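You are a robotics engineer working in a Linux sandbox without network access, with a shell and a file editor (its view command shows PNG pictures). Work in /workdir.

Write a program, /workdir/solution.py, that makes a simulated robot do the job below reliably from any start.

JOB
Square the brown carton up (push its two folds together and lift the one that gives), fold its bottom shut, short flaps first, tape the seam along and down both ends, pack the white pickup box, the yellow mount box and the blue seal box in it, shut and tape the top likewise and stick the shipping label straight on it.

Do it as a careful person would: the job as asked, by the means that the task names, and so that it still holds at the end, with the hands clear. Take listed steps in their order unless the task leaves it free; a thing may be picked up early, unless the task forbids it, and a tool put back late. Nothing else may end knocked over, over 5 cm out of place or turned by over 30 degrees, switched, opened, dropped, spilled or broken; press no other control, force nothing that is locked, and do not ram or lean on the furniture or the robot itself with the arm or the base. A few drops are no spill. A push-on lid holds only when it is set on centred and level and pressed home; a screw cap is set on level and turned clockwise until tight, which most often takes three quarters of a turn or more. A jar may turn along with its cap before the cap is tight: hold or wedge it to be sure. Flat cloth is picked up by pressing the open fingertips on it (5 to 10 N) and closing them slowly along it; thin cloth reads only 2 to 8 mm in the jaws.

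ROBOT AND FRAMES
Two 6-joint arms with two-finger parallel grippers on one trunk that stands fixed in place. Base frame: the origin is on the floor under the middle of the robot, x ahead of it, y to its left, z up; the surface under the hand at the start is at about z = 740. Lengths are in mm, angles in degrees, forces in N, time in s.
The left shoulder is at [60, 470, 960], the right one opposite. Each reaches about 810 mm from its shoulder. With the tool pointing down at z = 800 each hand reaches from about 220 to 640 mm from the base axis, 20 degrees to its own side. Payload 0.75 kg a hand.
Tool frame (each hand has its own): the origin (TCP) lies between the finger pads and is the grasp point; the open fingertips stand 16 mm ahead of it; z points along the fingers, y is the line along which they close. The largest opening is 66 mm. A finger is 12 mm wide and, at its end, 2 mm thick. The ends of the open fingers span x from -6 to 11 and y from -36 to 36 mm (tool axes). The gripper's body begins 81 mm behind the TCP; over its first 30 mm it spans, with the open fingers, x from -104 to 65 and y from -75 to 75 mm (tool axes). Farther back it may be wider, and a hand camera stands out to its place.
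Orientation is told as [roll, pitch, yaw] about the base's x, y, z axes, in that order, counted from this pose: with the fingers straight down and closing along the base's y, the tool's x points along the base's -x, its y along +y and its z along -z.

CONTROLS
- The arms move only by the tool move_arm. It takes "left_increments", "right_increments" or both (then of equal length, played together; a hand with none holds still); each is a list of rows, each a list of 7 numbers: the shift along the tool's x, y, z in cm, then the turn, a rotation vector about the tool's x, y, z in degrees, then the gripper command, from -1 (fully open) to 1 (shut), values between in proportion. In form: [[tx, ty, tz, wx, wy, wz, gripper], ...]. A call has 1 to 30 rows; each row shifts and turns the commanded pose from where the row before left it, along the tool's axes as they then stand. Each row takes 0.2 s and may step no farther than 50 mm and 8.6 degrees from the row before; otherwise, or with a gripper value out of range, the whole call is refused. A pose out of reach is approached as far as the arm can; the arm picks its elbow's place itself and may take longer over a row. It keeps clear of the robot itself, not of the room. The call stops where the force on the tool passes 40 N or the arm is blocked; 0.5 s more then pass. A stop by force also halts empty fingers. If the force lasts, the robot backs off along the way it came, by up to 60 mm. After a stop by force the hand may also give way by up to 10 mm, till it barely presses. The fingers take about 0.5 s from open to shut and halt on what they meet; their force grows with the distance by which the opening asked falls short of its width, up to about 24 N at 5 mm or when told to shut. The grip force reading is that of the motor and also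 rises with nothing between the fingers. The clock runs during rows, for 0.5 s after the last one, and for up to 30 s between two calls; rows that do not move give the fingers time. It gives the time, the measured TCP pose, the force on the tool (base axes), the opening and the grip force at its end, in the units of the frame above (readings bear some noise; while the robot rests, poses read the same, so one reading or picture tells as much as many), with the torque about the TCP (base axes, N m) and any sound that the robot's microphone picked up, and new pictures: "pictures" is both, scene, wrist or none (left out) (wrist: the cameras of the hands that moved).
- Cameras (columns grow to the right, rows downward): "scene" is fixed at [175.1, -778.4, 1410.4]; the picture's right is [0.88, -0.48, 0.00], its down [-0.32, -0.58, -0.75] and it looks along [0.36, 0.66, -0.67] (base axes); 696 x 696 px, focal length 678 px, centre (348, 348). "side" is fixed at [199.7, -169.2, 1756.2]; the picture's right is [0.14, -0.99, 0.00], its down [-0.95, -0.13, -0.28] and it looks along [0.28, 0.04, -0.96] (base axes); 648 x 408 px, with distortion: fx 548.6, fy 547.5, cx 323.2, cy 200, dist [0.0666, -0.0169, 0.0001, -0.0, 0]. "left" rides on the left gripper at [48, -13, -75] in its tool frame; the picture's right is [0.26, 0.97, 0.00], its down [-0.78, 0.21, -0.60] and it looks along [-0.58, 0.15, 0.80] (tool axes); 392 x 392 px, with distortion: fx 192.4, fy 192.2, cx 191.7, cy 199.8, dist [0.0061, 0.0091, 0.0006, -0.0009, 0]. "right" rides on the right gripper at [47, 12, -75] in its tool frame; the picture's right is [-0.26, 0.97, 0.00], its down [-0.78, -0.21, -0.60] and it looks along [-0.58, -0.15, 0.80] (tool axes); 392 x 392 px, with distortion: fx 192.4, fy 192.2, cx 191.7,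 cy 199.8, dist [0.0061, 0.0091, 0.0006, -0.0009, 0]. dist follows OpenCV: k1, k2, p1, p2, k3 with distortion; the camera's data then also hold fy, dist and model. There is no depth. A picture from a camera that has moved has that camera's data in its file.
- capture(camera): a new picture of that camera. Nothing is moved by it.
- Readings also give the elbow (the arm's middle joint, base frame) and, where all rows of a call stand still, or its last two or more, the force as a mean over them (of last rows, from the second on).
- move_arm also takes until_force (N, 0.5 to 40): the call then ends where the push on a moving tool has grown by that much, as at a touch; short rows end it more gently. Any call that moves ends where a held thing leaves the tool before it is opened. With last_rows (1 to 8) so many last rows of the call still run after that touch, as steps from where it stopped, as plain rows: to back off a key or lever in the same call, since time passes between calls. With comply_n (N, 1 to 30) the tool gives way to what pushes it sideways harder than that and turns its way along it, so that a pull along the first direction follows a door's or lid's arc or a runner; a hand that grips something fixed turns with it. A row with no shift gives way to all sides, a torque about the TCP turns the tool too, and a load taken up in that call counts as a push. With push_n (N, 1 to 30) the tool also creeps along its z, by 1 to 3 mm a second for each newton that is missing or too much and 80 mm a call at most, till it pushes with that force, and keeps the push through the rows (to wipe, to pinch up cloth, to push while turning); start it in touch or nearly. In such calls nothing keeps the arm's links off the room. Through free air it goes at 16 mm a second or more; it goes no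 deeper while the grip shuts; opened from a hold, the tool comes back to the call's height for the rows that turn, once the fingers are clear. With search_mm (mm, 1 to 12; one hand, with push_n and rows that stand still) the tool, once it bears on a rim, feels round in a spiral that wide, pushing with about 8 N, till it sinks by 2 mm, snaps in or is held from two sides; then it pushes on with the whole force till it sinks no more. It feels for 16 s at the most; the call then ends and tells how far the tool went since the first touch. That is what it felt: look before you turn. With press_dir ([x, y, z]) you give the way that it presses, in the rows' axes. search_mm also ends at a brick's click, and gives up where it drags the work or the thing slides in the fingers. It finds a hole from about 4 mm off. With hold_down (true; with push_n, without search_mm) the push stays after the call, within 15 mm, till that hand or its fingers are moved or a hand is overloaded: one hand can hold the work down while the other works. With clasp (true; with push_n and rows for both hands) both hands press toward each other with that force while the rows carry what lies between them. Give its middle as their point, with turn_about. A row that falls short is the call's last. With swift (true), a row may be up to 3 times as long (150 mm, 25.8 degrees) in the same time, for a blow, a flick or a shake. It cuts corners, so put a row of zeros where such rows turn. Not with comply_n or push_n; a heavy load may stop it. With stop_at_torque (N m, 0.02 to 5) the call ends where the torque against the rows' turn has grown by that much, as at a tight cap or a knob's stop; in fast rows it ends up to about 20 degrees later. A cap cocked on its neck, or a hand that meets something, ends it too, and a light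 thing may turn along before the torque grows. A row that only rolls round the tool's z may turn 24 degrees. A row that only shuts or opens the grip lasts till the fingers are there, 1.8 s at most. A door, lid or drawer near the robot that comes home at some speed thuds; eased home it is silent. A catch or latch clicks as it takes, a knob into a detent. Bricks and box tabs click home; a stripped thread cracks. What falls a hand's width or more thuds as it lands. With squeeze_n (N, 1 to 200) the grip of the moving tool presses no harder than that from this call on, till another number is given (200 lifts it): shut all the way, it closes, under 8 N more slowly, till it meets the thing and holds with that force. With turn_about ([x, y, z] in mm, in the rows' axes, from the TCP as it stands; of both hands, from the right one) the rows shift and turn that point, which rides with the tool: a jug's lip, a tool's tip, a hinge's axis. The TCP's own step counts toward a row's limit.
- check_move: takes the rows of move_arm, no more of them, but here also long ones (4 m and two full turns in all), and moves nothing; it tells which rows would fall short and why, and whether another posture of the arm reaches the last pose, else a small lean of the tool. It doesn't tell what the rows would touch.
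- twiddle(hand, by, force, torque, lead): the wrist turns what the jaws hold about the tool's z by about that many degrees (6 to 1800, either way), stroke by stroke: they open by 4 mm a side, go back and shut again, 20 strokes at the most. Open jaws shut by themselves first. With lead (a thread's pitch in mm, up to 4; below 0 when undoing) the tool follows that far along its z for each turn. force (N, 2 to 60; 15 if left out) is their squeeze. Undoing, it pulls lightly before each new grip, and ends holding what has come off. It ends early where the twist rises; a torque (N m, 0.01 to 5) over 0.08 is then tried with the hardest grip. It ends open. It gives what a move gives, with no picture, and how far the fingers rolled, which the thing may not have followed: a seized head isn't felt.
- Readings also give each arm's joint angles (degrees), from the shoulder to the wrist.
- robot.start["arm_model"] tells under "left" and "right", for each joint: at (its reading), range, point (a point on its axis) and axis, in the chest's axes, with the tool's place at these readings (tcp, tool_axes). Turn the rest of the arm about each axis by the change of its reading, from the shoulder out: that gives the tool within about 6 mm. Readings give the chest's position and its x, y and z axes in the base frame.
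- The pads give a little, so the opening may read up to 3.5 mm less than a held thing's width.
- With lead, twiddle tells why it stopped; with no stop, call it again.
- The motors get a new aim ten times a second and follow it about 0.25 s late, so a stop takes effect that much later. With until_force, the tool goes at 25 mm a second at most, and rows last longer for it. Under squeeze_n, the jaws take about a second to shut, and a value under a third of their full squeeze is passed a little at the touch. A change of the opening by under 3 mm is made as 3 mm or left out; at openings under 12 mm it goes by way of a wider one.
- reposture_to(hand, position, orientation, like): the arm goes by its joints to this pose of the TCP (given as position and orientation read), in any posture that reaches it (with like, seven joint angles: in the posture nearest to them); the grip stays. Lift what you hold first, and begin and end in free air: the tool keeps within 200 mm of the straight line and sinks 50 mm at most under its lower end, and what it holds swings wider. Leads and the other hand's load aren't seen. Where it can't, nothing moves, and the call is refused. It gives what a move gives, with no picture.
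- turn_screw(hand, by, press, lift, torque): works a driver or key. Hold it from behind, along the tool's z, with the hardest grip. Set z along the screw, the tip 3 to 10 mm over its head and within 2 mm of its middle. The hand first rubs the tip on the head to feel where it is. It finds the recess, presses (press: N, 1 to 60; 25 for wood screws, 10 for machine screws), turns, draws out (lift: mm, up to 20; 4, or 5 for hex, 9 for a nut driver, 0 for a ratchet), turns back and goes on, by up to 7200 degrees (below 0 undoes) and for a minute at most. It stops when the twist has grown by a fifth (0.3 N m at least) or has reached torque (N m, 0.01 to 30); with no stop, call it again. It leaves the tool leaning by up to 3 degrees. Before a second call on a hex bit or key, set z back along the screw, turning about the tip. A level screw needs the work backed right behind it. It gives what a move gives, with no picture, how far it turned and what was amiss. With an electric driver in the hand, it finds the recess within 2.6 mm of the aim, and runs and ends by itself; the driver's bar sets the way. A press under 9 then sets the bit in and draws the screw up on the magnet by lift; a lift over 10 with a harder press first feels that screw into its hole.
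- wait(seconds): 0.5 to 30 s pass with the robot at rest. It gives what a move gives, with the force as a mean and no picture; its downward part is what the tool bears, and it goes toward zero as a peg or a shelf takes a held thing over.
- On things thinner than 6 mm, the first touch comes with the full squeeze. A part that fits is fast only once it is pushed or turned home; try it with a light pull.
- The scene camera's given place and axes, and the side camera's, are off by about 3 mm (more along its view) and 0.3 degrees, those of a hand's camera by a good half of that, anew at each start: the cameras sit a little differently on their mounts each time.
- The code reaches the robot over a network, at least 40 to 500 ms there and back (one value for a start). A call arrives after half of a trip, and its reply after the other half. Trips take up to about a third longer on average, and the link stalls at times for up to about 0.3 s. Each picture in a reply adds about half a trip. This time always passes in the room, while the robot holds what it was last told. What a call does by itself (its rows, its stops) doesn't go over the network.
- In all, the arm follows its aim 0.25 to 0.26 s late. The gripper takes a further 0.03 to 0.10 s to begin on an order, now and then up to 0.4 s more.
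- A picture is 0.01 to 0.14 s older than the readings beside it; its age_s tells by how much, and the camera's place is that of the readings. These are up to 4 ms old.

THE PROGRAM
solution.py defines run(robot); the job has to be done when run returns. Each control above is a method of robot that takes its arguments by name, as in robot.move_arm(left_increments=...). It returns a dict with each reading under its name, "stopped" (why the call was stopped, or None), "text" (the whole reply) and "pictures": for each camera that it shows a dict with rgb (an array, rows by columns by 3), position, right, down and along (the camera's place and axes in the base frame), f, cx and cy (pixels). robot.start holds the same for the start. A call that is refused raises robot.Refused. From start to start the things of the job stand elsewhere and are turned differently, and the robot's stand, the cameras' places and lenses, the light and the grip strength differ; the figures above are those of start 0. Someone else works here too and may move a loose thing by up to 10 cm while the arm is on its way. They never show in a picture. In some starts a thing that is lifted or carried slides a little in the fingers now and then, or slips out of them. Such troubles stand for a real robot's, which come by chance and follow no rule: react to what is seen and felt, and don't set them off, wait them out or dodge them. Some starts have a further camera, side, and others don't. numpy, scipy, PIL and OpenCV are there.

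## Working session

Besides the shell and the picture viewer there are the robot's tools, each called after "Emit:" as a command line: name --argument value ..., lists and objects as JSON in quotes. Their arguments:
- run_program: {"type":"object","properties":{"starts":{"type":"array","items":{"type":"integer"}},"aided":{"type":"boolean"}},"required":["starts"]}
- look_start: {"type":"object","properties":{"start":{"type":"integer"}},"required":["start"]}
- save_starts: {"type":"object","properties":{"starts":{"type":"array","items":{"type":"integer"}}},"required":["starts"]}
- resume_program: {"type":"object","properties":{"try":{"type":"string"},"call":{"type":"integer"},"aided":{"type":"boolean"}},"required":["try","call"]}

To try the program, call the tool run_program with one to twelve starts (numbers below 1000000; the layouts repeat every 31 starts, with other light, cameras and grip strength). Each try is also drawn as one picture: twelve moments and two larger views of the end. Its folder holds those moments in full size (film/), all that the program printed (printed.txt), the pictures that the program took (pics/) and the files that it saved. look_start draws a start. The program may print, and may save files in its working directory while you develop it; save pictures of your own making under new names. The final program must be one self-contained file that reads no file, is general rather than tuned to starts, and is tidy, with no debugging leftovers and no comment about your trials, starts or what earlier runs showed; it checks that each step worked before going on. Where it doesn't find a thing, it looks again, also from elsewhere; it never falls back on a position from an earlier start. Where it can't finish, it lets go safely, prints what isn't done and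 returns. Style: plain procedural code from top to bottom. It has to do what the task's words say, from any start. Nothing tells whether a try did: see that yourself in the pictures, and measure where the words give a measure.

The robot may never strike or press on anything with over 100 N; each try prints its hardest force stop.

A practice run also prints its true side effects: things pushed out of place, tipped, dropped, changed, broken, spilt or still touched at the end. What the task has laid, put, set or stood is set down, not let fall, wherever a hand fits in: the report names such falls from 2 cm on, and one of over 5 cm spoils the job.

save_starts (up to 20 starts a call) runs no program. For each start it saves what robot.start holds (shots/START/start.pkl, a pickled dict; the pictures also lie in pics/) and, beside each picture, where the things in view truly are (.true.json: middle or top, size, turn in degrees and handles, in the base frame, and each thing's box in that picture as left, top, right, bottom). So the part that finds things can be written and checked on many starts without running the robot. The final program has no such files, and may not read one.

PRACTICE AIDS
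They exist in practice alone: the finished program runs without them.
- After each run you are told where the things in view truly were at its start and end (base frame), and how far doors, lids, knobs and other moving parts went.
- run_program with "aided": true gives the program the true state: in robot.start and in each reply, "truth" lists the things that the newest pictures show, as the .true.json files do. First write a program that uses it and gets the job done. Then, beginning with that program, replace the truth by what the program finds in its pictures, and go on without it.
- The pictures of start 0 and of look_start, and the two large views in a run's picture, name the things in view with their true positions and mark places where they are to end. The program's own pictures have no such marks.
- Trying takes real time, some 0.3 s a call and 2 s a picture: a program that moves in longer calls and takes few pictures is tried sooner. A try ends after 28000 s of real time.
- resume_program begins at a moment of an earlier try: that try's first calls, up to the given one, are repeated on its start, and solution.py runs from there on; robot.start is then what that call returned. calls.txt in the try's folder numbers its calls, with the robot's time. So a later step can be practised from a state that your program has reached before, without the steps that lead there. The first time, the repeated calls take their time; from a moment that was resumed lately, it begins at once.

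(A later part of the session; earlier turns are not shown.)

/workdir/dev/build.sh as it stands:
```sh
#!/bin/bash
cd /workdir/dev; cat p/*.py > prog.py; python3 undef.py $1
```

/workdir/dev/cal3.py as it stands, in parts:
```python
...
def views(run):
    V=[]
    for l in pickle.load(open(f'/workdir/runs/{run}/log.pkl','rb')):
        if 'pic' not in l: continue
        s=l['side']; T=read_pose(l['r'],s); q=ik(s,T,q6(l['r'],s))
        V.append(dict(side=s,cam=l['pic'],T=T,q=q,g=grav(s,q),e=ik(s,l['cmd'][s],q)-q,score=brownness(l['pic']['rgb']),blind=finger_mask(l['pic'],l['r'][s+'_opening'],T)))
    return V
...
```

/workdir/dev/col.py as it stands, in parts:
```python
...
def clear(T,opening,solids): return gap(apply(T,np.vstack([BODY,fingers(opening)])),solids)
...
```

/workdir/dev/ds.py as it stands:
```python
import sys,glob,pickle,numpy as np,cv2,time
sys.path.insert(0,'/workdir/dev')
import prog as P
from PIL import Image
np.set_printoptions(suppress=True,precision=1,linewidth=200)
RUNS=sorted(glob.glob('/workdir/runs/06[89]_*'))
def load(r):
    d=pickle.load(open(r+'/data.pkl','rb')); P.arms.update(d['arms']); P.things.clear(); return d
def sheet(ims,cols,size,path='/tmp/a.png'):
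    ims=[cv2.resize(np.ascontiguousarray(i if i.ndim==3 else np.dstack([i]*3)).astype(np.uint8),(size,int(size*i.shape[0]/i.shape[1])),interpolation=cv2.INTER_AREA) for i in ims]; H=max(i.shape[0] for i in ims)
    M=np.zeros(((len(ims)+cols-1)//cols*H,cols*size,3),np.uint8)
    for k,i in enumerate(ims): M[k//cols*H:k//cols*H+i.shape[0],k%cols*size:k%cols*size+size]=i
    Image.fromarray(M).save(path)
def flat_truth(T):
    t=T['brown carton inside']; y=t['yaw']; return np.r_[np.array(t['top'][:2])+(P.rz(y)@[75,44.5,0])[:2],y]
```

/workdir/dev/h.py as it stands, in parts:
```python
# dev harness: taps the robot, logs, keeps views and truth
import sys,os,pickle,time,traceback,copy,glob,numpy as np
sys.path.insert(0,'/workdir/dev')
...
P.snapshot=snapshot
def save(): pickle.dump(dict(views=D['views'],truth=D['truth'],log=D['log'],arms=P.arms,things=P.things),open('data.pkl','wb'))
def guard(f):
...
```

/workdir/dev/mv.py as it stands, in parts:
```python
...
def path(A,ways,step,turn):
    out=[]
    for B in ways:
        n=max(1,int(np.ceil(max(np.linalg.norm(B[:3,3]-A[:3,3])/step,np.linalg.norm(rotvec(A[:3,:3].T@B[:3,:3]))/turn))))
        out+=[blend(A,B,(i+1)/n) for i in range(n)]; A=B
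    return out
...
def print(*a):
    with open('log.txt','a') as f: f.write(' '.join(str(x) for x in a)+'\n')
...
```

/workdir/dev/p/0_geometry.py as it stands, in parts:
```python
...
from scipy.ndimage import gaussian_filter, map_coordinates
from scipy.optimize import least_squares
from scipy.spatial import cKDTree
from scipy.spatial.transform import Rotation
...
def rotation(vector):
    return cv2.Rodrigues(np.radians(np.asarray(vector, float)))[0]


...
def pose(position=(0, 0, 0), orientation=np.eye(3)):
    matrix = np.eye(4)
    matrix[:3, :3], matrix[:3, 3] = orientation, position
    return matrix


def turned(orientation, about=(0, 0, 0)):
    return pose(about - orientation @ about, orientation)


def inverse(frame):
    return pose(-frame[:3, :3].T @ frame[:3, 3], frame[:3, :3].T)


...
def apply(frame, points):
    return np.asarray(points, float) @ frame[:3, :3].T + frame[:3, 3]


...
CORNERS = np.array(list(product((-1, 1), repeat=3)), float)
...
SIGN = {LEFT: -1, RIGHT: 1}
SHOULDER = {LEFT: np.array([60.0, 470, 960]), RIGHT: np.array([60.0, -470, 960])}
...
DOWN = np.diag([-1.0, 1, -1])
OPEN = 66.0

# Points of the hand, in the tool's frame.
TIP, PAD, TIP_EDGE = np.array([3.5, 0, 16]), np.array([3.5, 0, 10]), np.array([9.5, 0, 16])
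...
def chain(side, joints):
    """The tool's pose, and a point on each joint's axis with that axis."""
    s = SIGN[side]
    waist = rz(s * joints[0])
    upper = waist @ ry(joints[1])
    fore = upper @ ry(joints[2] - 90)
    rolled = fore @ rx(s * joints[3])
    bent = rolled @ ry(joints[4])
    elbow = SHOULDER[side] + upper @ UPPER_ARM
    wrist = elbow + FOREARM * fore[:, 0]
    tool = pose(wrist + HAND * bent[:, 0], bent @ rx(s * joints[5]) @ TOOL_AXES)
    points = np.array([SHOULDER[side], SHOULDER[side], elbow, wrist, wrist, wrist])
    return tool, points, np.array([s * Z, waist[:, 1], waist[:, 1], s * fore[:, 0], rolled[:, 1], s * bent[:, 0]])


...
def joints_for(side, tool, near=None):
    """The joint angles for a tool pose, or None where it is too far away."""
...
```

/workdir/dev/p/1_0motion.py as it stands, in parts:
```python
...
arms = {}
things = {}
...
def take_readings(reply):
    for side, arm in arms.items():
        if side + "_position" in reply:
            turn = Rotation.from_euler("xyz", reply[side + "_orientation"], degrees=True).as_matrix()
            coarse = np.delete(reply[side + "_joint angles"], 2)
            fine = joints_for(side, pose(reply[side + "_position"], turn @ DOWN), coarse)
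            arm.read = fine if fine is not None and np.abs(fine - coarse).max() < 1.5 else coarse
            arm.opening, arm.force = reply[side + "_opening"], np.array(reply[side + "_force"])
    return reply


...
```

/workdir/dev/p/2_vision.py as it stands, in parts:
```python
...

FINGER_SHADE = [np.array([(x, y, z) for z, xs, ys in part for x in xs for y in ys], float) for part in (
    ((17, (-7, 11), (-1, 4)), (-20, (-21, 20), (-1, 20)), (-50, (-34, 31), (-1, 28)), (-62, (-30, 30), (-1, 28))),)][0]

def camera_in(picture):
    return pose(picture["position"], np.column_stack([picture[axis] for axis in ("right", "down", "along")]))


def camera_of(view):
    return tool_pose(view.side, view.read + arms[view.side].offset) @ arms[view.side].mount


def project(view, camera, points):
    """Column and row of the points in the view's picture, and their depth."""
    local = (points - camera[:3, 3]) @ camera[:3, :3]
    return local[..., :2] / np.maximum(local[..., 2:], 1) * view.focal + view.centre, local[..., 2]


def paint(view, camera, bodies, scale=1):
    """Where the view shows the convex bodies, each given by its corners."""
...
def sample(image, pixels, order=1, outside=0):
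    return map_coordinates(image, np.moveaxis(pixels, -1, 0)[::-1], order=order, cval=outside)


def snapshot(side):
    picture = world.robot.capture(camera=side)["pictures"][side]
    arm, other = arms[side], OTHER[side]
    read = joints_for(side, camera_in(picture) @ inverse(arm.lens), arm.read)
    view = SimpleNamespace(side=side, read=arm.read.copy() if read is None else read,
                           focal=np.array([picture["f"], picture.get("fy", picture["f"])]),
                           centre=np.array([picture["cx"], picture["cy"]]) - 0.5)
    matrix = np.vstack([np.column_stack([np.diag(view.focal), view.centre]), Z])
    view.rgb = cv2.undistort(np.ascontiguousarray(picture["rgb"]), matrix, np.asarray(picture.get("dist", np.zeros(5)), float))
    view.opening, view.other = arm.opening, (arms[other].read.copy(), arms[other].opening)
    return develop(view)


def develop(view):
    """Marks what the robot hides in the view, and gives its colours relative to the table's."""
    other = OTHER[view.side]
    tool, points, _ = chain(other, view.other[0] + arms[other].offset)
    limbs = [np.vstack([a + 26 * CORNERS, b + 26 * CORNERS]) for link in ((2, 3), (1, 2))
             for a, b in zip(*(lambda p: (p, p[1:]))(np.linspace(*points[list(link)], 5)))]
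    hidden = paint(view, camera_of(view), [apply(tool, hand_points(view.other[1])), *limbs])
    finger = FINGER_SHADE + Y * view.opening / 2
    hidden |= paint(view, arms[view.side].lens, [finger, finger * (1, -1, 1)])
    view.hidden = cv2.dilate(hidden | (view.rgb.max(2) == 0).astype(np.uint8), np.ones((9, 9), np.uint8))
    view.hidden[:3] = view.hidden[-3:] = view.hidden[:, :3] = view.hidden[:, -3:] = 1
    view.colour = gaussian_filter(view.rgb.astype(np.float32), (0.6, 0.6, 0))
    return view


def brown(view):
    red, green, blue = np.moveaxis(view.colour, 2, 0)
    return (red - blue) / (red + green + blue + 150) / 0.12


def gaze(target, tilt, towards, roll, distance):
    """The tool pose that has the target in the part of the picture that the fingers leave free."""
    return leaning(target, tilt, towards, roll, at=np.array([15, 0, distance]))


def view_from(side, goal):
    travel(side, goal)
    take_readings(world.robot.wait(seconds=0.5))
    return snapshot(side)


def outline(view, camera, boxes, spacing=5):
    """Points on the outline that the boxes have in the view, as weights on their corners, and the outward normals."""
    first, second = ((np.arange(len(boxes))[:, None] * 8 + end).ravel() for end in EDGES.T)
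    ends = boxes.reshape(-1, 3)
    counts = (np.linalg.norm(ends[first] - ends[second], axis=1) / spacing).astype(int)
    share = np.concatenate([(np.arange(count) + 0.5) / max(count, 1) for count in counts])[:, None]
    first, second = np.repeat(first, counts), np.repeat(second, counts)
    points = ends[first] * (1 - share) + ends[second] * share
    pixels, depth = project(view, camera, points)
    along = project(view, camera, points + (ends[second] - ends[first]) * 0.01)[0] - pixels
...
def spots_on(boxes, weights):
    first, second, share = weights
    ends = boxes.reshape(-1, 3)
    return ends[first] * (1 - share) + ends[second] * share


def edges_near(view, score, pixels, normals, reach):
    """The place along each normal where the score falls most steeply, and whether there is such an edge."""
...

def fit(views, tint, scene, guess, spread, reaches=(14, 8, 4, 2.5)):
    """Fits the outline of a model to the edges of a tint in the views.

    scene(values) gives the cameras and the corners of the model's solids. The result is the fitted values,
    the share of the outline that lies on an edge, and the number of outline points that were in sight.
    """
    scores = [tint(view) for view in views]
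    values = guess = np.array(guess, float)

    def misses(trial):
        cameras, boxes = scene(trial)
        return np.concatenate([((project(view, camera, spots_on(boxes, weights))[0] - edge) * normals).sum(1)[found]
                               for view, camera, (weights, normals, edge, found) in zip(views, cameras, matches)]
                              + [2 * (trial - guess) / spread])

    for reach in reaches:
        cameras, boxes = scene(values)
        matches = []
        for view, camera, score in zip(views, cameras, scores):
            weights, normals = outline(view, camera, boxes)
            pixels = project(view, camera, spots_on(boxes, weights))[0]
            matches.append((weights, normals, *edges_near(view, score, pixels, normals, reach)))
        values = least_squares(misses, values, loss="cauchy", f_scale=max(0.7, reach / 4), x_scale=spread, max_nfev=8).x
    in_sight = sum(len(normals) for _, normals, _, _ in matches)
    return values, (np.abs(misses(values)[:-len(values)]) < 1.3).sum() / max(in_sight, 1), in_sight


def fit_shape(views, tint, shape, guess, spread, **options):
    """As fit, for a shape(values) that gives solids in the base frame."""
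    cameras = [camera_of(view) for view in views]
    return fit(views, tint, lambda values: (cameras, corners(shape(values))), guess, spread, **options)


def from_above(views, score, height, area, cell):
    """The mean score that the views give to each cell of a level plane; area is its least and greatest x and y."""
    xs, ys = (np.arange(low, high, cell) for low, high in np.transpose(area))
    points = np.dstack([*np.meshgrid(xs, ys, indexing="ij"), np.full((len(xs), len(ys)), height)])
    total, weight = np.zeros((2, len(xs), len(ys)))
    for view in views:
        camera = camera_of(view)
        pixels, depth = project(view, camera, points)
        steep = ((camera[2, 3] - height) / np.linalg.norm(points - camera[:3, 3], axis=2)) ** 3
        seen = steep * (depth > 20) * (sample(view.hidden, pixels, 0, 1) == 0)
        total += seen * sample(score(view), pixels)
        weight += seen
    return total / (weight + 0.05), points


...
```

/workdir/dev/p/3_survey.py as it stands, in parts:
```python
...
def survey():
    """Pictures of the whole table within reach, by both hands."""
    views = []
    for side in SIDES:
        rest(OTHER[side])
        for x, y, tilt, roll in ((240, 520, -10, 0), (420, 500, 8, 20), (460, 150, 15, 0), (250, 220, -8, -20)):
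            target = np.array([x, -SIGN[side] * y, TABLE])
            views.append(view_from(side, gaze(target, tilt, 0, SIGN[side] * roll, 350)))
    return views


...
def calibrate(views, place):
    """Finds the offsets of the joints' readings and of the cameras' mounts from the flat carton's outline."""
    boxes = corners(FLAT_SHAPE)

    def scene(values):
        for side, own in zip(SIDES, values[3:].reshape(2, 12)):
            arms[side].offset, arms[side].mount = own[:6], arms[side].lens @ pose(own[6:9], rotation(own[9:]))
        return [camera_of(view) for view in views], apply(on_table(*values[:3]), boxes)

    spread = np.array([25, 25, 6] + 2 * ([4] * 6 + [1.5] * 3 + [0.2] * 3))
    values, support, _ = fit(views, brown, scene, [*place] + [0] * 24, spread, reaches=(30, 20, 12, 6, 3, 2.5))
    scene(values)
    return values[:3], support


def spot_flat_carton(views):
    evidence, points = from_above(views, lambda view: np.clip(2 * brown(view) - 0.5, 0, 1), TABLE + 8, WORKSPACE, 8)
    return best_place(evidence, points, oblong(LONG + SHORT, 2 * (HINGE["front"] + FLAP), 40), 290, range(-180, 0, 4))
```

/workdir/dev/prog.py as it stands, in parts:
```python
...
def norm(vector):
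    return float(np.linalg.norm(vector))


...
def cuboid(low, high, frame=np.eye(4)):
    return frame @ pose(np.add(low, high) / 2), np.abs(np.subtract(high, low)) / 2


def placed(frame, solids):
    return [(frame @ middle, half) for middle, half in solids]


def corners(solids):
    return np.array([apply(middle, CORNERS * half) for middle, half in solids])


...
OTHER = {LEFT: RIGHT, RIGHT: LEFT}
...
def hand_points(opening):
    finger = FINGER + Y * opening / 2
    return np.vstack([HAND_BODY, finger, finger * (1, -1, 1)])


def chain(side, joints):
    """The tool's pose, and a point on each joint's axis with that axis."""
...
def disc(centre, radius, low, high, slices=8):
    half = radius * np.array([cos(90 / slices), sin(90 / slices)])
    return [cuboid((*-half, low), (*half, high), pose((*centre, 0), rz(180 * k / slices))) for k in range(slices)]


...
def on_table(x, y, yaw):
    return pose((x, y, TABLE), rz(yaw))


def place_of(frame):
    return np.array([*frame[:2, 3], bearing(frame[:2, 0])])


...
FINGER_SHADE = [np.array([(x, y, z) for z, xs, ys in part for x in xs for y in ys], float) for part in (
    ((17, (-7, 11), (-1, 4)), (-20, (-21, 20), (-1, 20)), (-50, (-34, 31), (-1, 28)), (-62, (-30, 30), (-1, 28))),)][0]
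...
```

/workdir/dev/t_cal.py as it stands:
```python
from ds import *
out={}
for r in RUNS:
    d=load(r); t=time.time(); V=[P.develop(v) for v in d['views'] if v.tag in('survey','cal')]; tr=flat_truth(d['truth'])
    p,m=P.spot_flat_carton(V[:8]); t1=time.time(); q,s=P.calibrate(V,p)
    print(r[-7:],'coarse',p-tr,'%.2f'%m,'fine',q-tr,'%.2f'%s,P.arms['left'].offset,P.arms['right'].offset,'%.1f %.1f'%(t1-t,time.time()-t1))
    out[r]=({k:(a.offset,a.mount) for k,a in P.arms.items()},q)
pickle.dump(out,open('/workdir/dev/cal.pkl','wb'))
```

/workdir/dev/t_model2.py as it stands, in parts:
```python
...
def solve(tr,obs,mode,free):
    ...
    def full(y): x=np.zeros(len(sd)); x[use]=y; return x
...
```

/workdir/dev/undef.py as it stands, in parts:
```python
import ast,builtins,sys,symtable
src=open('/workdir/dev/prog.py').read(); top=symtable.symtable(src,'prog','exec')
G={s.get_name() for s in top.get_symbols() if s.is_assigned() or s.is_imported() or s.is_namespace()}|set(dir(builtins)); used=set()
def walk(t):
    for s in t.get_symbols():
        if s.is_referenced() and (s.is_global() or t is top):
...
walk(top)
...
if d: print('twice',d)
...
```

```bash
cd /workdir/dev; python3 - <<'E'
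import re
def sub(f,a,b,n=1):
    s=open(f).read(); assert a in s,(f,a); open(f,'w').write(s.replace(a,b))
g='p/0_geometry.py'
sub(g,"from scipy.optimize import least_squares\n","")
sub(g,"OPEN = 66.0\n","OPEN = 66.0\nmounting = {side: np.eye(4) for side in SIDES}  # how far each arm stands off its nominal place\n")
sub(g,"    return tool, points, np.array([s * Z, waist[:, 1], waist[:, 1], s * fore[:, 0], rolled[:, 1], s * bent[:, 0]])",
"    spindles = np.array([s * Z, waist[:, 1], waist[:, 1], s * fore[:, 0], rolled[:, 1], s * bent[:, 0]])\n    return mounting[side] @ tool, apply(mounting[side], points), spindles")
sub(g,"    s = SIGN[side]\n    wrist = apply","    s, tool = SIGN[side], inverse(mounting[side]) @ tool\n    wrist = apply")
m='p/1_0motion.py'
sub(m,'joints_for(side, pose(reply[side + "_position"], turn @ DOWN), coarse)','joints_for(side, mounting[side] @ pose(reply[side + "_position"], turn @ DOWN), coarse)')
sub(m,"    for side in SIDES:\n        arms[side] = ","    for side in SIDES:\n        mounting[side] = np.eye(4)\n        arms[side] = ")
v='p/2_vision.py'
sub(v,"joints_for(side, camera_in(picture) @","joints_for(side, mounting[side] @ camera_in(picture) @")
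s=open(v).read(); a=s.index("def fit(views"); b=s.index("def fit_shape")
s=s[:a]+'''def fit(views, tint, scene, guess, spread, reaches=(14, 8, 4, 2.5)):
    """Fits the outline of a model to the edges of a tint in the views.

    scene(values) gives the cameras and the corners of the model's solids. The result is the fitted values,
    the share of the outline that lies on an edge, and the number of outline points that were in sight.
    """
    scores = [tint(view) for view in views]
    values = guess = np.array(guess, float)

    def misses(trial):
        cameras, boxes = scene(trial)
        return np.concatenate([((project(view, camera, spots_on(boxes, weights))[0] - edge) * normals).sum(1)[found]
                               for view, camera, (weights, normals, edge, found) in zip(views, cameras, matches)])

    for reach in reaches:
        cameras, boxes = scene(values)
        matches = []
        for view, camera, score in zip(views, cameras, scores):
            weights, normals = outline(view, camera, boxes)
            pixels = project(view, camera, spots_on(boxes, weights))[0]
            matches.append((weights, normals, *edges_near(view, score, pixels, normals, reach)))
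        miss = misses(values)
        # The last unknown is the width by which blur and dark cut edges make every outline look smaller.
        slopes = np.column_stack([(misses(values + nudge) - miss) * 1000 for nudge in np.diag(spread) / 1000]
                                 + [np.full(len(miss), 0.3)])
        prior, step = np.append((values - guess) / spread, 0), np.zeros(len(values) + 1)
        for width in np.geomspace(reach, max(0.7, reach / 6), 6):
            weighted = slopes.T / (1 + ((miss + slopes @ step) / width) ** 2) / (1 + width ** 2)
            step = -np.linalg.solve(weighted @ slopes + np.eye(len(step)), weighted @ miss + prior)
        values = values + step[:-1] * spread
    in_sight = sum(len(normals) for _, normals, _, _ in matches)
    return values, (np.abs(miss + slopes @ step) < 1.3).sum() / max(in_sight, 1), in_sight


'''+s[b:]
s=s.replace('''FINGER_SHADE = [np.array([(x, y, z) for z, xs, ys in part for x in xs for y in ys], float) for part in (
    ((17, (-7, 11), (-1, 4)), (-20, (-21, 20), (-1, 20)), (-50, (-34, 31), (-1, 28)), (-62, (-30, 30), (-1, 28))),)][0]''','''FINGER_SHADE = np.array([(x, y, z) for z, xs, thickness in ((17, (-7, 11), 4), (-20, (-21, 20), 20), (-50, (-34, 31), 28),
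                                                            (-62, (-30, 30), 28)) for x in xs for y in (-1, thickness)], float)''')
s=s.replace('''    limbs = [np.vstack([a + 26 * CORNERS, b + 26 * CORNERS]) for link in ((2, 3), (1, 2))
             for a, b in zip(*(lambda p: (p, p[1:]))(np.linspace(*points[list(link)], 5)))]
''','''    limbs = [point + 28 * CORNERS for link in (1, 2) for point in np.linspace(points[link], points[link + 1], 8)]
''')
open(v,'w').write(s)
u='p/3_survey.py'
sub(u,"""values[3:].reshape(2, 12)):
            arms[side].offset, arms[side].mount = own[:6], arms[side].lens @ pose(own[6:9], rotation(own[9:]))
""","""values[3:].reshape(2, -1)):
            arms[side].offset, arms[side].mount = own[:6], arms[side].lens @ pose(own[6:9], rotation(own[9:12]))
            mounting[side] = pose(own[12:15]) @ turned(rotation([*own[15:], 0]), SHOULDER[side])
""")
sub(u,"[0.2] * 3))","[0.2] * 3 + [2.5] * 3 + [0.4] * 2))")
sub(u,"[0] * 24","[0] * 34")
sub(u,"Finds the offsets of the joints' readings and of the cameras' mounts from the flat carton's outline.","Finds the errors of the joints' readings and of the cameras' and arms' mounts from the flat carton's outline.")
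sub('ds.py',"P.things.clear(); return d","P.things.clear(); P.mounting.update(d.get('mounting') or {k:np.eye(4) for k in P.SIDES}); return d\ndef loadc(r):\n    d=load(r); c=pickle.load(open('/workdir/dev/cal.pkl','rb'))[r]\n    for k,(o,m,b) in c[0].items(): P.arms[k].offset,P.arms[k].mount,P.mounting[k]=o,m,b\n    for v in d['views']: P.develop(v)\n    tr=flat_truth(d['truth']); d['gauge']=P.on_table(*c[1])@P.inverse(P.on_table(*tr)); d['flat']=c[1]; return d\ndef tru(d,name):\n    t=d['truth'].get(name); return t and d['gauge']@P.on_table(*t['centre'][:2],t['yaw'])")
sub('t_cal.py',"(a.offset,a.mount)","(a.offset,a.mount,P.mounting[k])")
sub('h.py',"things=P.things)","things=P.things,mounting=P.mounting)")
sub('h.py',"import sys,os,pickle","import os; os.environ['OMP_NUM_THREADS']=os.environ['OPENBLAS_NUM_THREADS']='1'\nimport sys,os,pickle")
E
./build.sh; export OMP_NUM_THREADS=1; python3 t_cal.py; cat > t_col.py <<'E'
from ds import *
import matplotlib; matplotlib.use('Agg')
E
python3 t_col.py 2>&1 | tail -1; python3 - <<'E'
import sys; sys.path.insert(0,'/workdir/dev')
from ds import *
ims=[]
for r in (RUNS[1],RUNS[4],RUNS[6],RUNS[7]):
    d=loadc(r); V=[v for v in d['views'] if v.tag in('survey','cal')]
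    ims.append(np.dstack([P.from_above(V,lambda v:v.colour[...,k],740,((100,-800),(950,760)),3)[0] for k in range(3)])[::-1,::-1].clip(0,255))
sheet(ims,2,780)
E
```

```text
start21 coarse [ -3.8 -13.2   3. ] 0.84 fine [9.  1.3 0.1] 0.98 [ 1.   0.6 -0.1 -2.4 -2.8  0.6] [-0.3  0.3 -0.1  0.8 -1.9  2.4] 0.3 0.8
_start9 coarse [-11.1   4.4   0. ] 0.60 fine [ 1.2 -0.   0.8] 0.99 [-1.1  0.1 -0.1  2.6  1.3 -5.9] [ 1.2  0.9 -0.6 -2.4 -0.9  2.1] 0.3 0.8
_start0 coarse [ 17.6 -10.1  -1. ] 0.77 fine [-3.1  0.1 -0.7] 0.98 [ 1.4  0.7 -0.3 -3.8  0.3 -0.1] [-1.1  0.7  0.   3.3  0.9 -0.8] 0.2 0.8
start12 coarse [5.8 0.2 0. ] 0.77 fine [ 1.7 -0.6  0. ] 0.98 [-0.5  0.7 -0.5  1.5  0.3  0.7] [-0.2 -0.1  0.5  0.7 -0.8 -1.7] 0.3 0.8
start15 coarse [-13.8  13.6  -1. ] 0.76 fine [0.  1.6 0.1] 0.80 [ 0.1  0.5 -0.3 -1.7  1.3  1. ] [ 0.9  1.   0.2 -2.1 -0.4  0.1] 0.3 0.8
start20 coarse [ 7.6 12.8 -2. ] 0.55 fine [-1.  -1.2 -0.2] 0.96 [-0.9  0.1 -0.1  3.6 -0.6 -4.5] [-0.1  0.7 -0.3  0.1  0.8 -0.3] 0.3 0.8
start25 coarse [ 27.5 -26.6  -5. ] 0.73 fine [-2.5 -1.9 -0.5] 0.97 [-0.3  0.   0.5  2.1 -0.9  3. ] [-1.9  1.   0.2  4.5  1.1 -3. ] 0.3 0.9
start30 coarse [-1.5 -8.   2. ] 0.82 fine [ 2.8  0.8 -0.2] 0.99 [ 1.   1.4 -0.4 -2.9 -1.3 -3.8] [-0.2  0.4 -0.1  0.5 -0.9  2.9] 0.3 0.9
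_start4 coarse [-14.2  18.2  -4. ] 0.73 fine [-1.1 -2.2 -0. ] 0.98 [ 0.5  0.5 -0.3 -0.7 -0.   2. ] [ 0.8  0.6 -0.4 -3.7  1.   2.3] 0.3 0.9
_start8 coarse [10.2 -2.9  0. ] 0.73 fine [-2.5 -1.2 -0.5] 0.98 [-0.1  0.6 -0.1  0.6  1.   2.1] [-0.6  0.7  0.   1.4  0.4 -1.4] 0.3 0.9
ModuleNotFoundError: No module named 'matplotlib'
```

View /tmp/a.png

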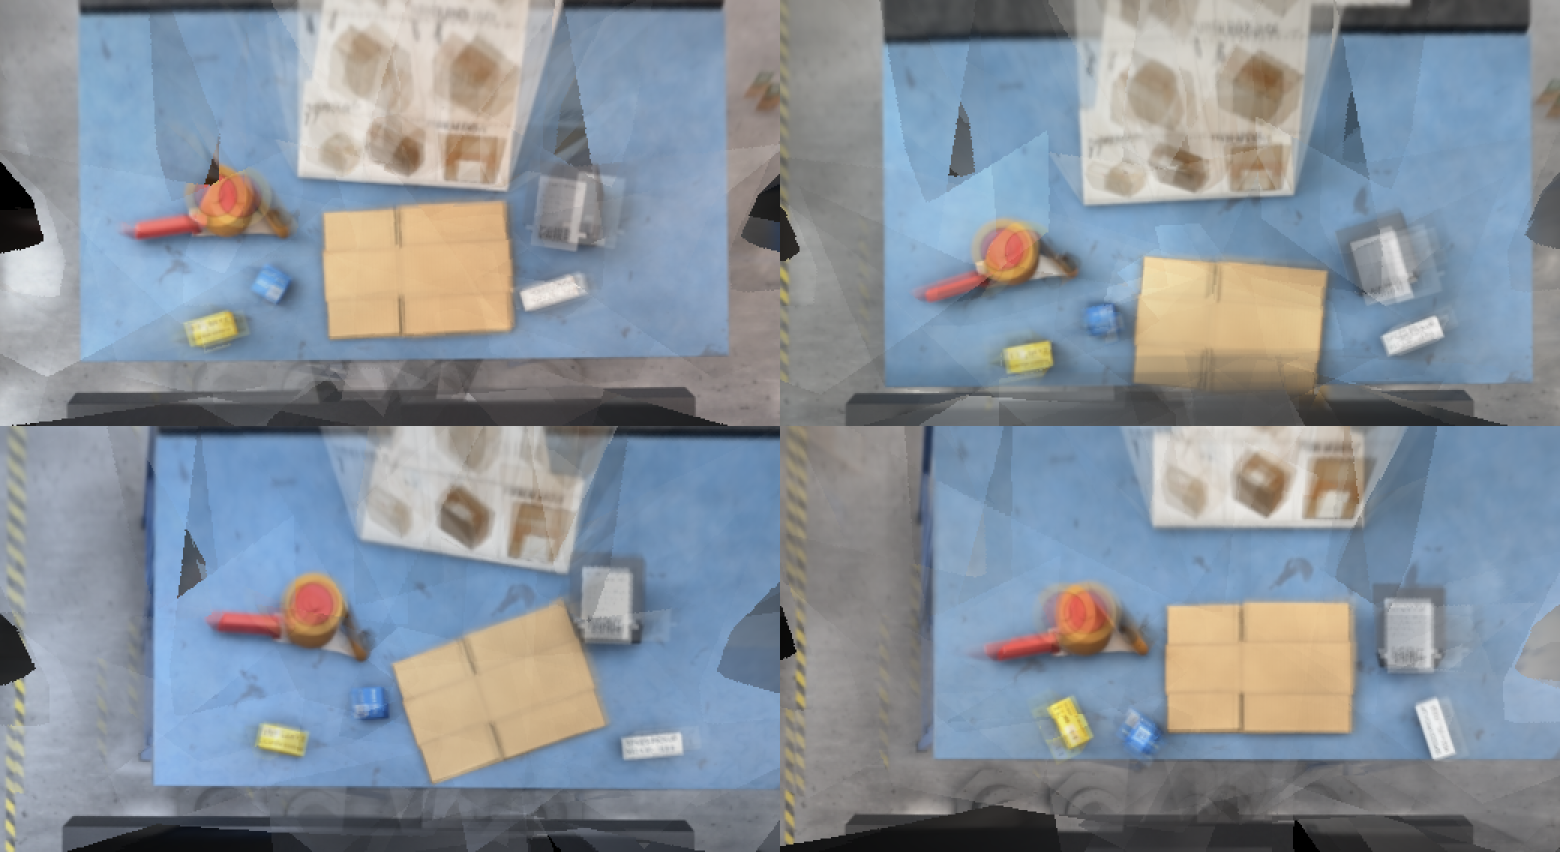

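```bash
cd /workdir/dev; cat > t_col.py <<'E'
from ds import *
np.set_printoptions(precision=2)
C={}
def g(lx,ly,z,c=(0,0)): return np.array([[c[0]+x,c[1]+y,z] for x in np.linspace(-lx,lx,9) for y in np.linspace(-ly,ly,7)])
for r in RUNS:
    d=loadc(r)
    pts={'carton':P.apply(P.on_table(*d['flat']),g(170,110,10))}
    for k,n,p in (('white','white pickup box',g(50,16,34)),('yellow','yellow mount box',g(38,18,40)),('blue','blue seal box',g(23,23,30)),('label','shipping label',g(33,52,75)),('hub','red tape gun',g(22,22,55,(37,7.5))),('handle','red tape gun',g(50,5,40,(-90,-20))),('roll','red tape gun',g(4,15,54,(37-46,7.5))),('feeder','shipping label',g(3,30,75,(50,26))),('table','yellow mount box',np.vstack([g(40,5,0,(0,55)),g(40,5,0,(0,-55))])),('table2','white pickup box',np.vstack([g(40,5,0,(0,55)),g(40,5,0,(0,-55))]))):
        F=tru(d,n)
        if F is not None: pts[k]=P.apply(F,p)
    pts['floor']=np.array([[x,y,740] for x in range(300,700,20) for y in (790,)],float)
    for v in d['views']:
        cam=P.camera_of(v); c=v.colour; m=(P.brown(v)<-0.6)&(v.hidden==0); t=np.median(c[m],axis=0)
        for k,p in pts.items():
            px,z=P.project(v,cam,p); ok=(z>20)&(P.sample(v.hidden,px,0,1)==0)&((cam[2,3]-p[:,2])/np.linalg.norm(p-cam[:3,3],axis=1)>.7)
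            if ok.mean()<.8: continue
            col=np.array([P.sample(c[...,i],px[ok]) for i in range(3)]).T; L=np.log((col+20)/(t+20)); A=np.log(col+20)
            C.setdefault(k,[]).append(np.median(np.c_[L[:,0]-L[:,1],L[:,2]-L[:,1],L[:,1],L[:,0]-L[:,2],A[:,0]-A[:,1],A[:,2]-A[:,1]],axis=0))
print('         rel R-G            rel B-G            rel G               rel R-B           abs R-G           abs B-G')
for k,a in C.items(): print('%-7s'%k,'%3d'%len(a),*['%5.2f %5.2f %5.2f |'%tuple(x) for x in np.percentile(a,[2,50,98],axis=0).T])
E
python3 t_col.py
```

```text
         rel R-G            rel B-G            rel G               rel R-B           abs R-G           abs B-G
hub      28  0.76  0.94  1.04 | -0.26 -0.24 -0.20 | -0.48 -0.37 -0.24 |  0.96  1.18  1.30 |  0.54  0.71  0.85 | -0.10 -0.07  0.03 |
handle   21  0.60  0.87  1.03 | -0.24 -0.21 -0.18 | -0.47 -0.35 -0.19 |  0.81  1.07  1.27 |  0.40  0.65  0.81 | -0.09 -0.05  0.02 |
roll     28  0.26  0.48  0.54 | -0.80 -0.73 -0.44 |  0.01  0.08  0.22 |  0.77  1.21  1.33 |  0.06  0.26  0.34 | -0.65 -0.53 -0.24 |
yellow   29  0.17  0.21  0.28 | -0.94 -0.63 -0.33 |  0.23  0.40  0.52 |  0.51  0.83  1.22 | -0.01  0.00  0.07 | -0.78 -0.45 -0.16 |
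blue     39 -0.23 -0.15 -0.05 | -0.05  0.08  0.19 | -0.01  0.09  0.17 | -0.41 -0.22 -0.04 | -0.44 -0.34 -0.25 |  0.13  0.25  0.37 |
table    31 -0.02  0.02  0.04 | -0.03 -0.01  0.01 | -0.14 -0.05  0.04 | -0.03  0.03  0.08 | -0.25 -0.19 -0.13 |  0.12  0.15  0.21 |
white    35  0.17  0.20  0.26 | -0.24 -0.17 -0.15 |  0.26  0.44  0.64 |  0.33  0.37  0.49 | -0.04 -0.00  0.04 | -0.02  0.00  0.02 |
feeder   29  0.13  0.15  0.17 | -0.12 -0.11 -0.09 | -0.37 -0.25 -0.16 |  0.21  0.26  0.29 | -0.13 -0.06  0.00 |  0.04  0.06  0.15 |
table2   33 -0.01  0.02  0.07 | -0.03 -0.01  0.01 | -0.17 -0.04  0.09 | -0.02  0.03  0.09 | -0.25 -0.19 -0.16 |  0.14  0.16  0.23 |
label    24  0.18  0.21  0.26 | -0.24 -0.17 -0.15 |  0.34  0.50  0.66 |  0.34  0.38  0.50 | -0.03 -0.00  0.05 | -0.02 -0.00  0.01 |
carton    6  0.36  0.37  0.38 | -0.45 -0.43 -0.42 |  0.17  0.22  0.27 |  0.78  0.81  0.82 |  0.14  0.16  0.17 | -0.27 -0.26 -0.23 |
```

```bash
cd /workdir/dev; cat > ed.py <<'E'
import re,glob
def sub(f,a,b):
    f=glob.glob('/workdir/dev/p/'+f+'*')[0]; s=open(f).read(); assert s.count(a)==1,(f,s.count(a),a[:80]); open(f,'w').write(s.replace(a,b))
def put(code):
    """replace top-level functions by name wherever they are"""
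    for part in re.split(r'\n\n\n(?=def )',code.strip('\n')):
        name=re.match(r'def (\w+)',part).group(1); hit=0
        for f in sorted(glob.glob('/workdir/dev/p/*.py')):
            s=open(f).read(); m=re.search(r'^def %s\(.*?\n(?=\n*(?:[^\s)]|\Z))'%name,s,re.S|re.M)
            if m: open(f,'w').write(s[:m.start()]+part.rstrip('\n')+'\n'+s[m.end():]); hit+=1; last=f; prev=name
        if not hit:
            s=open(last).read(); m=re.search(r'^def %s\(.*?\n(?=\n*(?:[^\s)]|\Z))'%prev,s,re.S|re.M); open(last,'w').write(s[:m.end()]+'\n\n'+part.rstrip('\n')+'\n'+s[m.end():]); prev=name
def drop(name):
    for f in sorted(glob.glob('/workdir/dev/p/*.py')):
        s=open(f).read(); m=re.search(r'^def %s\(.*?\n(?=[^\s)]|\Z)'%name,s,re.S|re.M)
        if m: open(f,'w').write(s[:m.start()]+s[m.end():])
E
python3 - <<'E'
from ed import *
put('''
def develop(view):
    """Marks what the robot hides in the view, and gives its colours as logarithms of their ratio to the table's."""
    other = OTHER[view.side]
    tool, points, _ = chain(other, view.other[0] + arms[other].offset)
    limbs = [point + 28 * CORNERS for link in (1, 2) for point in np.linspace(points[link], points[link + 1], 8)]
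    stand = corners([cuboid((60, y, 790), (170, y + 100, 825)) for y in range(-600, 600, 100)])
    hidden = paint(view, camera_of(view), [apply(tool, hand_points(view.other[1])), *limbs, *stand])
    finger = FINGER_SHADE + Y * view.opening / 2
    hidden |= paint(view, arms[view.side].lens, [finger, finger * (1, -1, 1)])
    view.hidden = cv2.dilate(hidden | (view.rgb.max(2) == 0).astype(np.uint8), np.ones((9, 9), np.uint8))
    view.hidden[:3] = view.hidden[-3:] = view.hidden[:, :3] = view.hidden[:, -3:] = 1
    view.colour = gaussian_filter(view.rgb.astype(np.float32), (0.6, 0.6, 0))
    bluish = (brown(view) < -0.6) & (view.hidden == 0)
    table = np.median(view.colour[bluish], axis=0) if bluish.sum() > 1500 else np.array([105, 135, 175])
    view.red, view.green, view.blue = np.moveaxis(np.log((view.colour + 20) / (table + 20)).astype(np.float32), 2, 0)
    return view


def brown(view):
    red, green, blue = np.moveaxis(view.colour, 2, 0)
    return (red - blue) / (red + green + blue + 150) / 0.12


def unprinted(score):
    return cv2.morphologyEx(score, cv2.MORPH_CLOSE, cv2.getStructuringElement(cv2.MORPH_ELLIPSE, (5, 5)))


def white(view):
    return unprinted(np.minimum(view.red / 0.55, (view.blue + 0.15) / 0.3))


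def yellow(view):
    return unprinted((2.2 * view.green - 1.2 * view.red - view.blue) / 0.25)


def blue(view):
    return unprinted((1.7 * view.blue - 0.7 * view.red) / 0.25)


def red(view):
    return (view.red + view.blue - 2 * view.green - 0.15) / 0.4


def warm(view):
    return (view.red - view.blue) / 0.6


def tabletop(view):
    return np.minimum((0.22 - np.abs(view.red - view.blue)) / 0.08, (view.green + 0.6) / 0.1)
''')
sub('2_v',"def from_above(views, score, height, area, cell):\n    \"\"\"The mean score that the views give to each cell of a level plane;","def from_above(views, tint, height, area, cell):\n    \"\"\"How much of the tint the views show in each cell of a level plane;")
sub('2_v',"sample(score(view), pixels)","sample(np.clip(tint(view), 0, 1), pixels)")
sub('3_s',"lambda view: np.clip(2 * brown(view) - 0.5, 0, 1)","lambda view: 2 * brown(view) - 0.5")
E
./build.sh; python3 t_cal.py | cut -c1-75; python3 - <<'E'
import sys; sys.path.insert(0,'/workdir/dev')
from ds import *
ims=[]
for r in (RUNS[1],RUNS[3],RUNS[5],RUNS[6],RUNS[9]):
    d=loadc(r); V=[v for v in d['views'] if v.tag in('survey','cal')]; F=lambda t,z:P.from_above(V,t,z,P.WORKSPACE,3)[0][::-1,::-1]*255
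    ims+=[np.dstack([F(P.red,790),F(P.yellow,780),F(P.blue,770)]),np.dstack([F(P.white,815),F(P.white,774),F(P.white,774)]),F(P.tabletop,740)]
sheet(ims,3,500)
E
```

```text
start21 coarse [ -3.8 -13.2   3. ] 0.84 fine [9.  1.4 0.1] 0.98 [ 1.   0.6 
_start9 coarse [-11.1   4.4   0. ] 0.60 fine [ 1.1 -0.   0.8] 0.99 [-1.1  0
_start0 coarse [ 17.6 -10.1  -1. ] 0.77 fine [-3.1  0.1 -0.7] 0.98 [ 1.4  0
start12 coarse [5.8 0.2 0. ] 0.77 fine [ 1.7 -0.6  0. ] 0.98 [-0.5  0.7 -0.
start15 coarse [-5.8 13.6  3. ] 0.75 fine [0.  1.6 0.1] 0.94 [ 0.1  0.6 -0.
start20 coarse [ 7.6 12.8 -2. ] 0.55 fine [-0.9 -1.2 -0.2] 0.97 [-0.9  0.1 
start25 coarse [ 27.5 -26.6  -5. ] 0.73 fine [-2.4 -1.9 -0.5] 0.97 [-0.3  0
start30 coarse [-1.5 -8.   2. ] 0.82 fine [ 2.9  0.9 -0.2] 0.98 [ 1.   1.4 
_start4 coarse [-14.2  18.2  -4. ] 0.73 fine [-1.2 -2.3 -0. ] 0.98 [ 0.5  0
_start8 coarse [10.2 -2.9  0. ] 0.73 fine [-2.4 -1.2 -0.5] 0.98 [-0.1  0.7 
```

View /tmp/a.png

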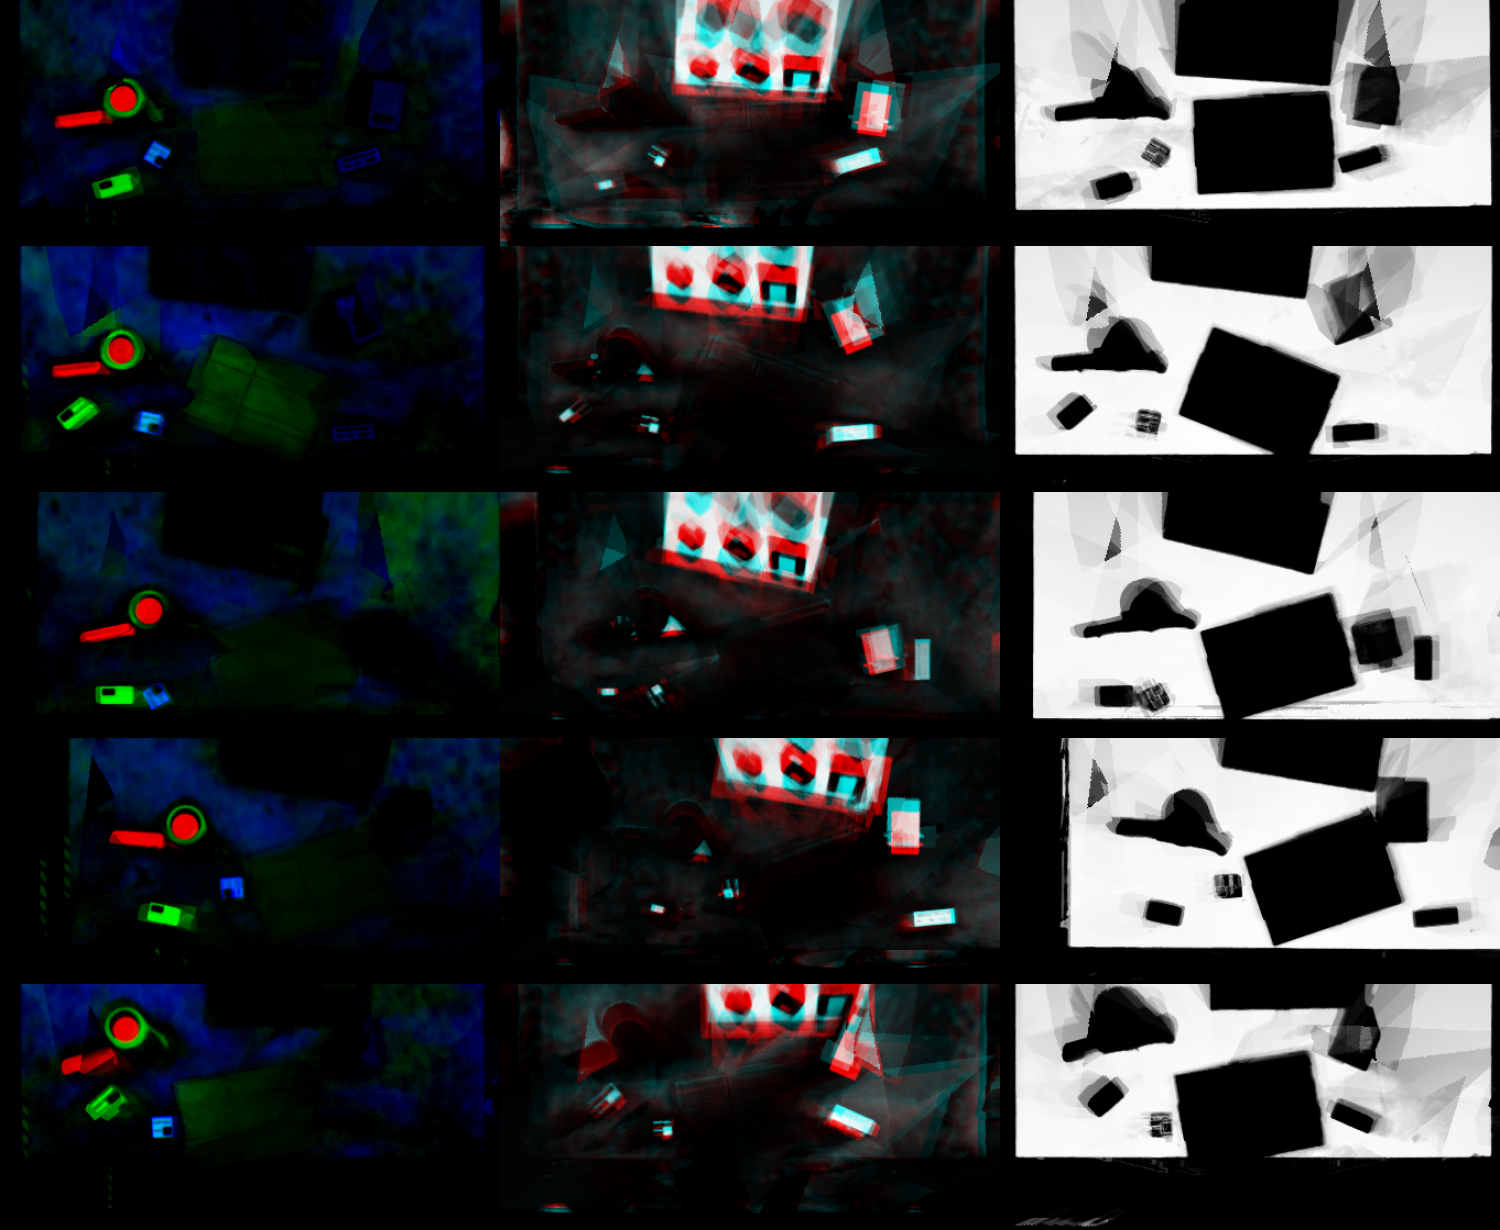

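```bash
cd /workdir/dev; cat > t_gun.py <<'E'
from ds import *
np.set_printoptions(precision=1)
R=[]
for r in RUNS:
    d=loadc(r); F=tru(d,'red tape gun'); V=d['views']
    def shape(p):
        c=p[3:]; h=[P.cuboid((c[2],c[4]-c[5]/2,c[6]+c[8]),(c[3],c[4]+c[5]/2,c[7]-c[8])),P.cuboid((c[2],c[4]-c[5]/2+c[8],c[6]),(c[3],c[4]+c[5]/2-c[8],c[7]))]
        return P.placed(P.on_table(*p[:3]),P.disc((37,7.5),c[0],c[1]-1,c[1])+h)
    p,s,n=P.fit_shape(V,P.red,shape,[*P.place_of(F),37,56,-153,-22,-20,22,15,43,3],np.array([3,3,.4,5,5,5,5,5,5,5,5,3.]),reaches=(8,5,4,3,2.5)); R.append(p[3:])
    print(p[:3]-P.place_of(F),p[3:],'%.2f'%s,n)
print(np.median(R,axis=0))
d=loadc(RUNS[7]); v=[v for v in d['views'] if v.tag=='red tape gun'][0]; w=[v for v in loadc(RUNS[4])['views'] if v.tag=='yellow mount box'][0]; x=[v for v in loadc(RUNS[1])['views'] if v.tag=='blue seal box'][0]
sheet([v.rgb[:220,90:310],w.rgb[:220,172:],x.rgb[:220,172:]],3,500)
E
python3 t_gun.py
```

```text
[ 3.7 -0.  -0.8] [  37.8   54.5 -150.4  -22.2  -20.6   23.3   17.4   42.9    0.1] 0.59 1208
[ 4.   0.1 -1. ] [  37.2   53.8 -151.7  -22.2  -20.1   23.3   17.5   42.3    0.1] 0.68 1166
[-0.8  2.4 -0.1] [  37.6   52.3 -151.1  -20.7  -21.    21.3   12.2   41.8    0.2] 0.71 1499
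[ 2.5  1.1 -0.5] [  38.2   54.2 -152.1  -22.1  -20.7   24.    14.9   42.9    0.1] 0.68 1328
[-0.1  1.6 -0.1] [  37.8   50.8 -153.4  -20.8  -20.6   25.6   17.9   35.     0. ] 0.66 1348
[ 2.8  1.  -0.1] [  37.8   53.5 -150.3  -21.7  -20.2   22.5   14.7   43.2    0.1] 0.70 1374
[ 0.5  3.1 -0.4] [  37.8   54.1 -150.5  -21.6  -19.5   21.3   12.7   41.5    0.1] 0.69 1447
[ 1.5  0.4 -0.1] [  38.3   52.6 -149.5  -20.6  -19.8   24.6   13.4   40.3    0. ] 0.71 1634
[ 3.9  0.8 -0.3] [  36.8   51.3 -150.3  -24.   -20.6   21.6   15.9   41.6    0. ] 0.64 1694
[-1.7  2.8 -0.2] [  38.    53.4 -151.5  -21.3  -19.9   21.4   13.1   38.6    0.4] 0.70 1354
[  37.8   53.5 -150.8  -21.6  -20.4   22.9   14.8   41.7    0.1]
```

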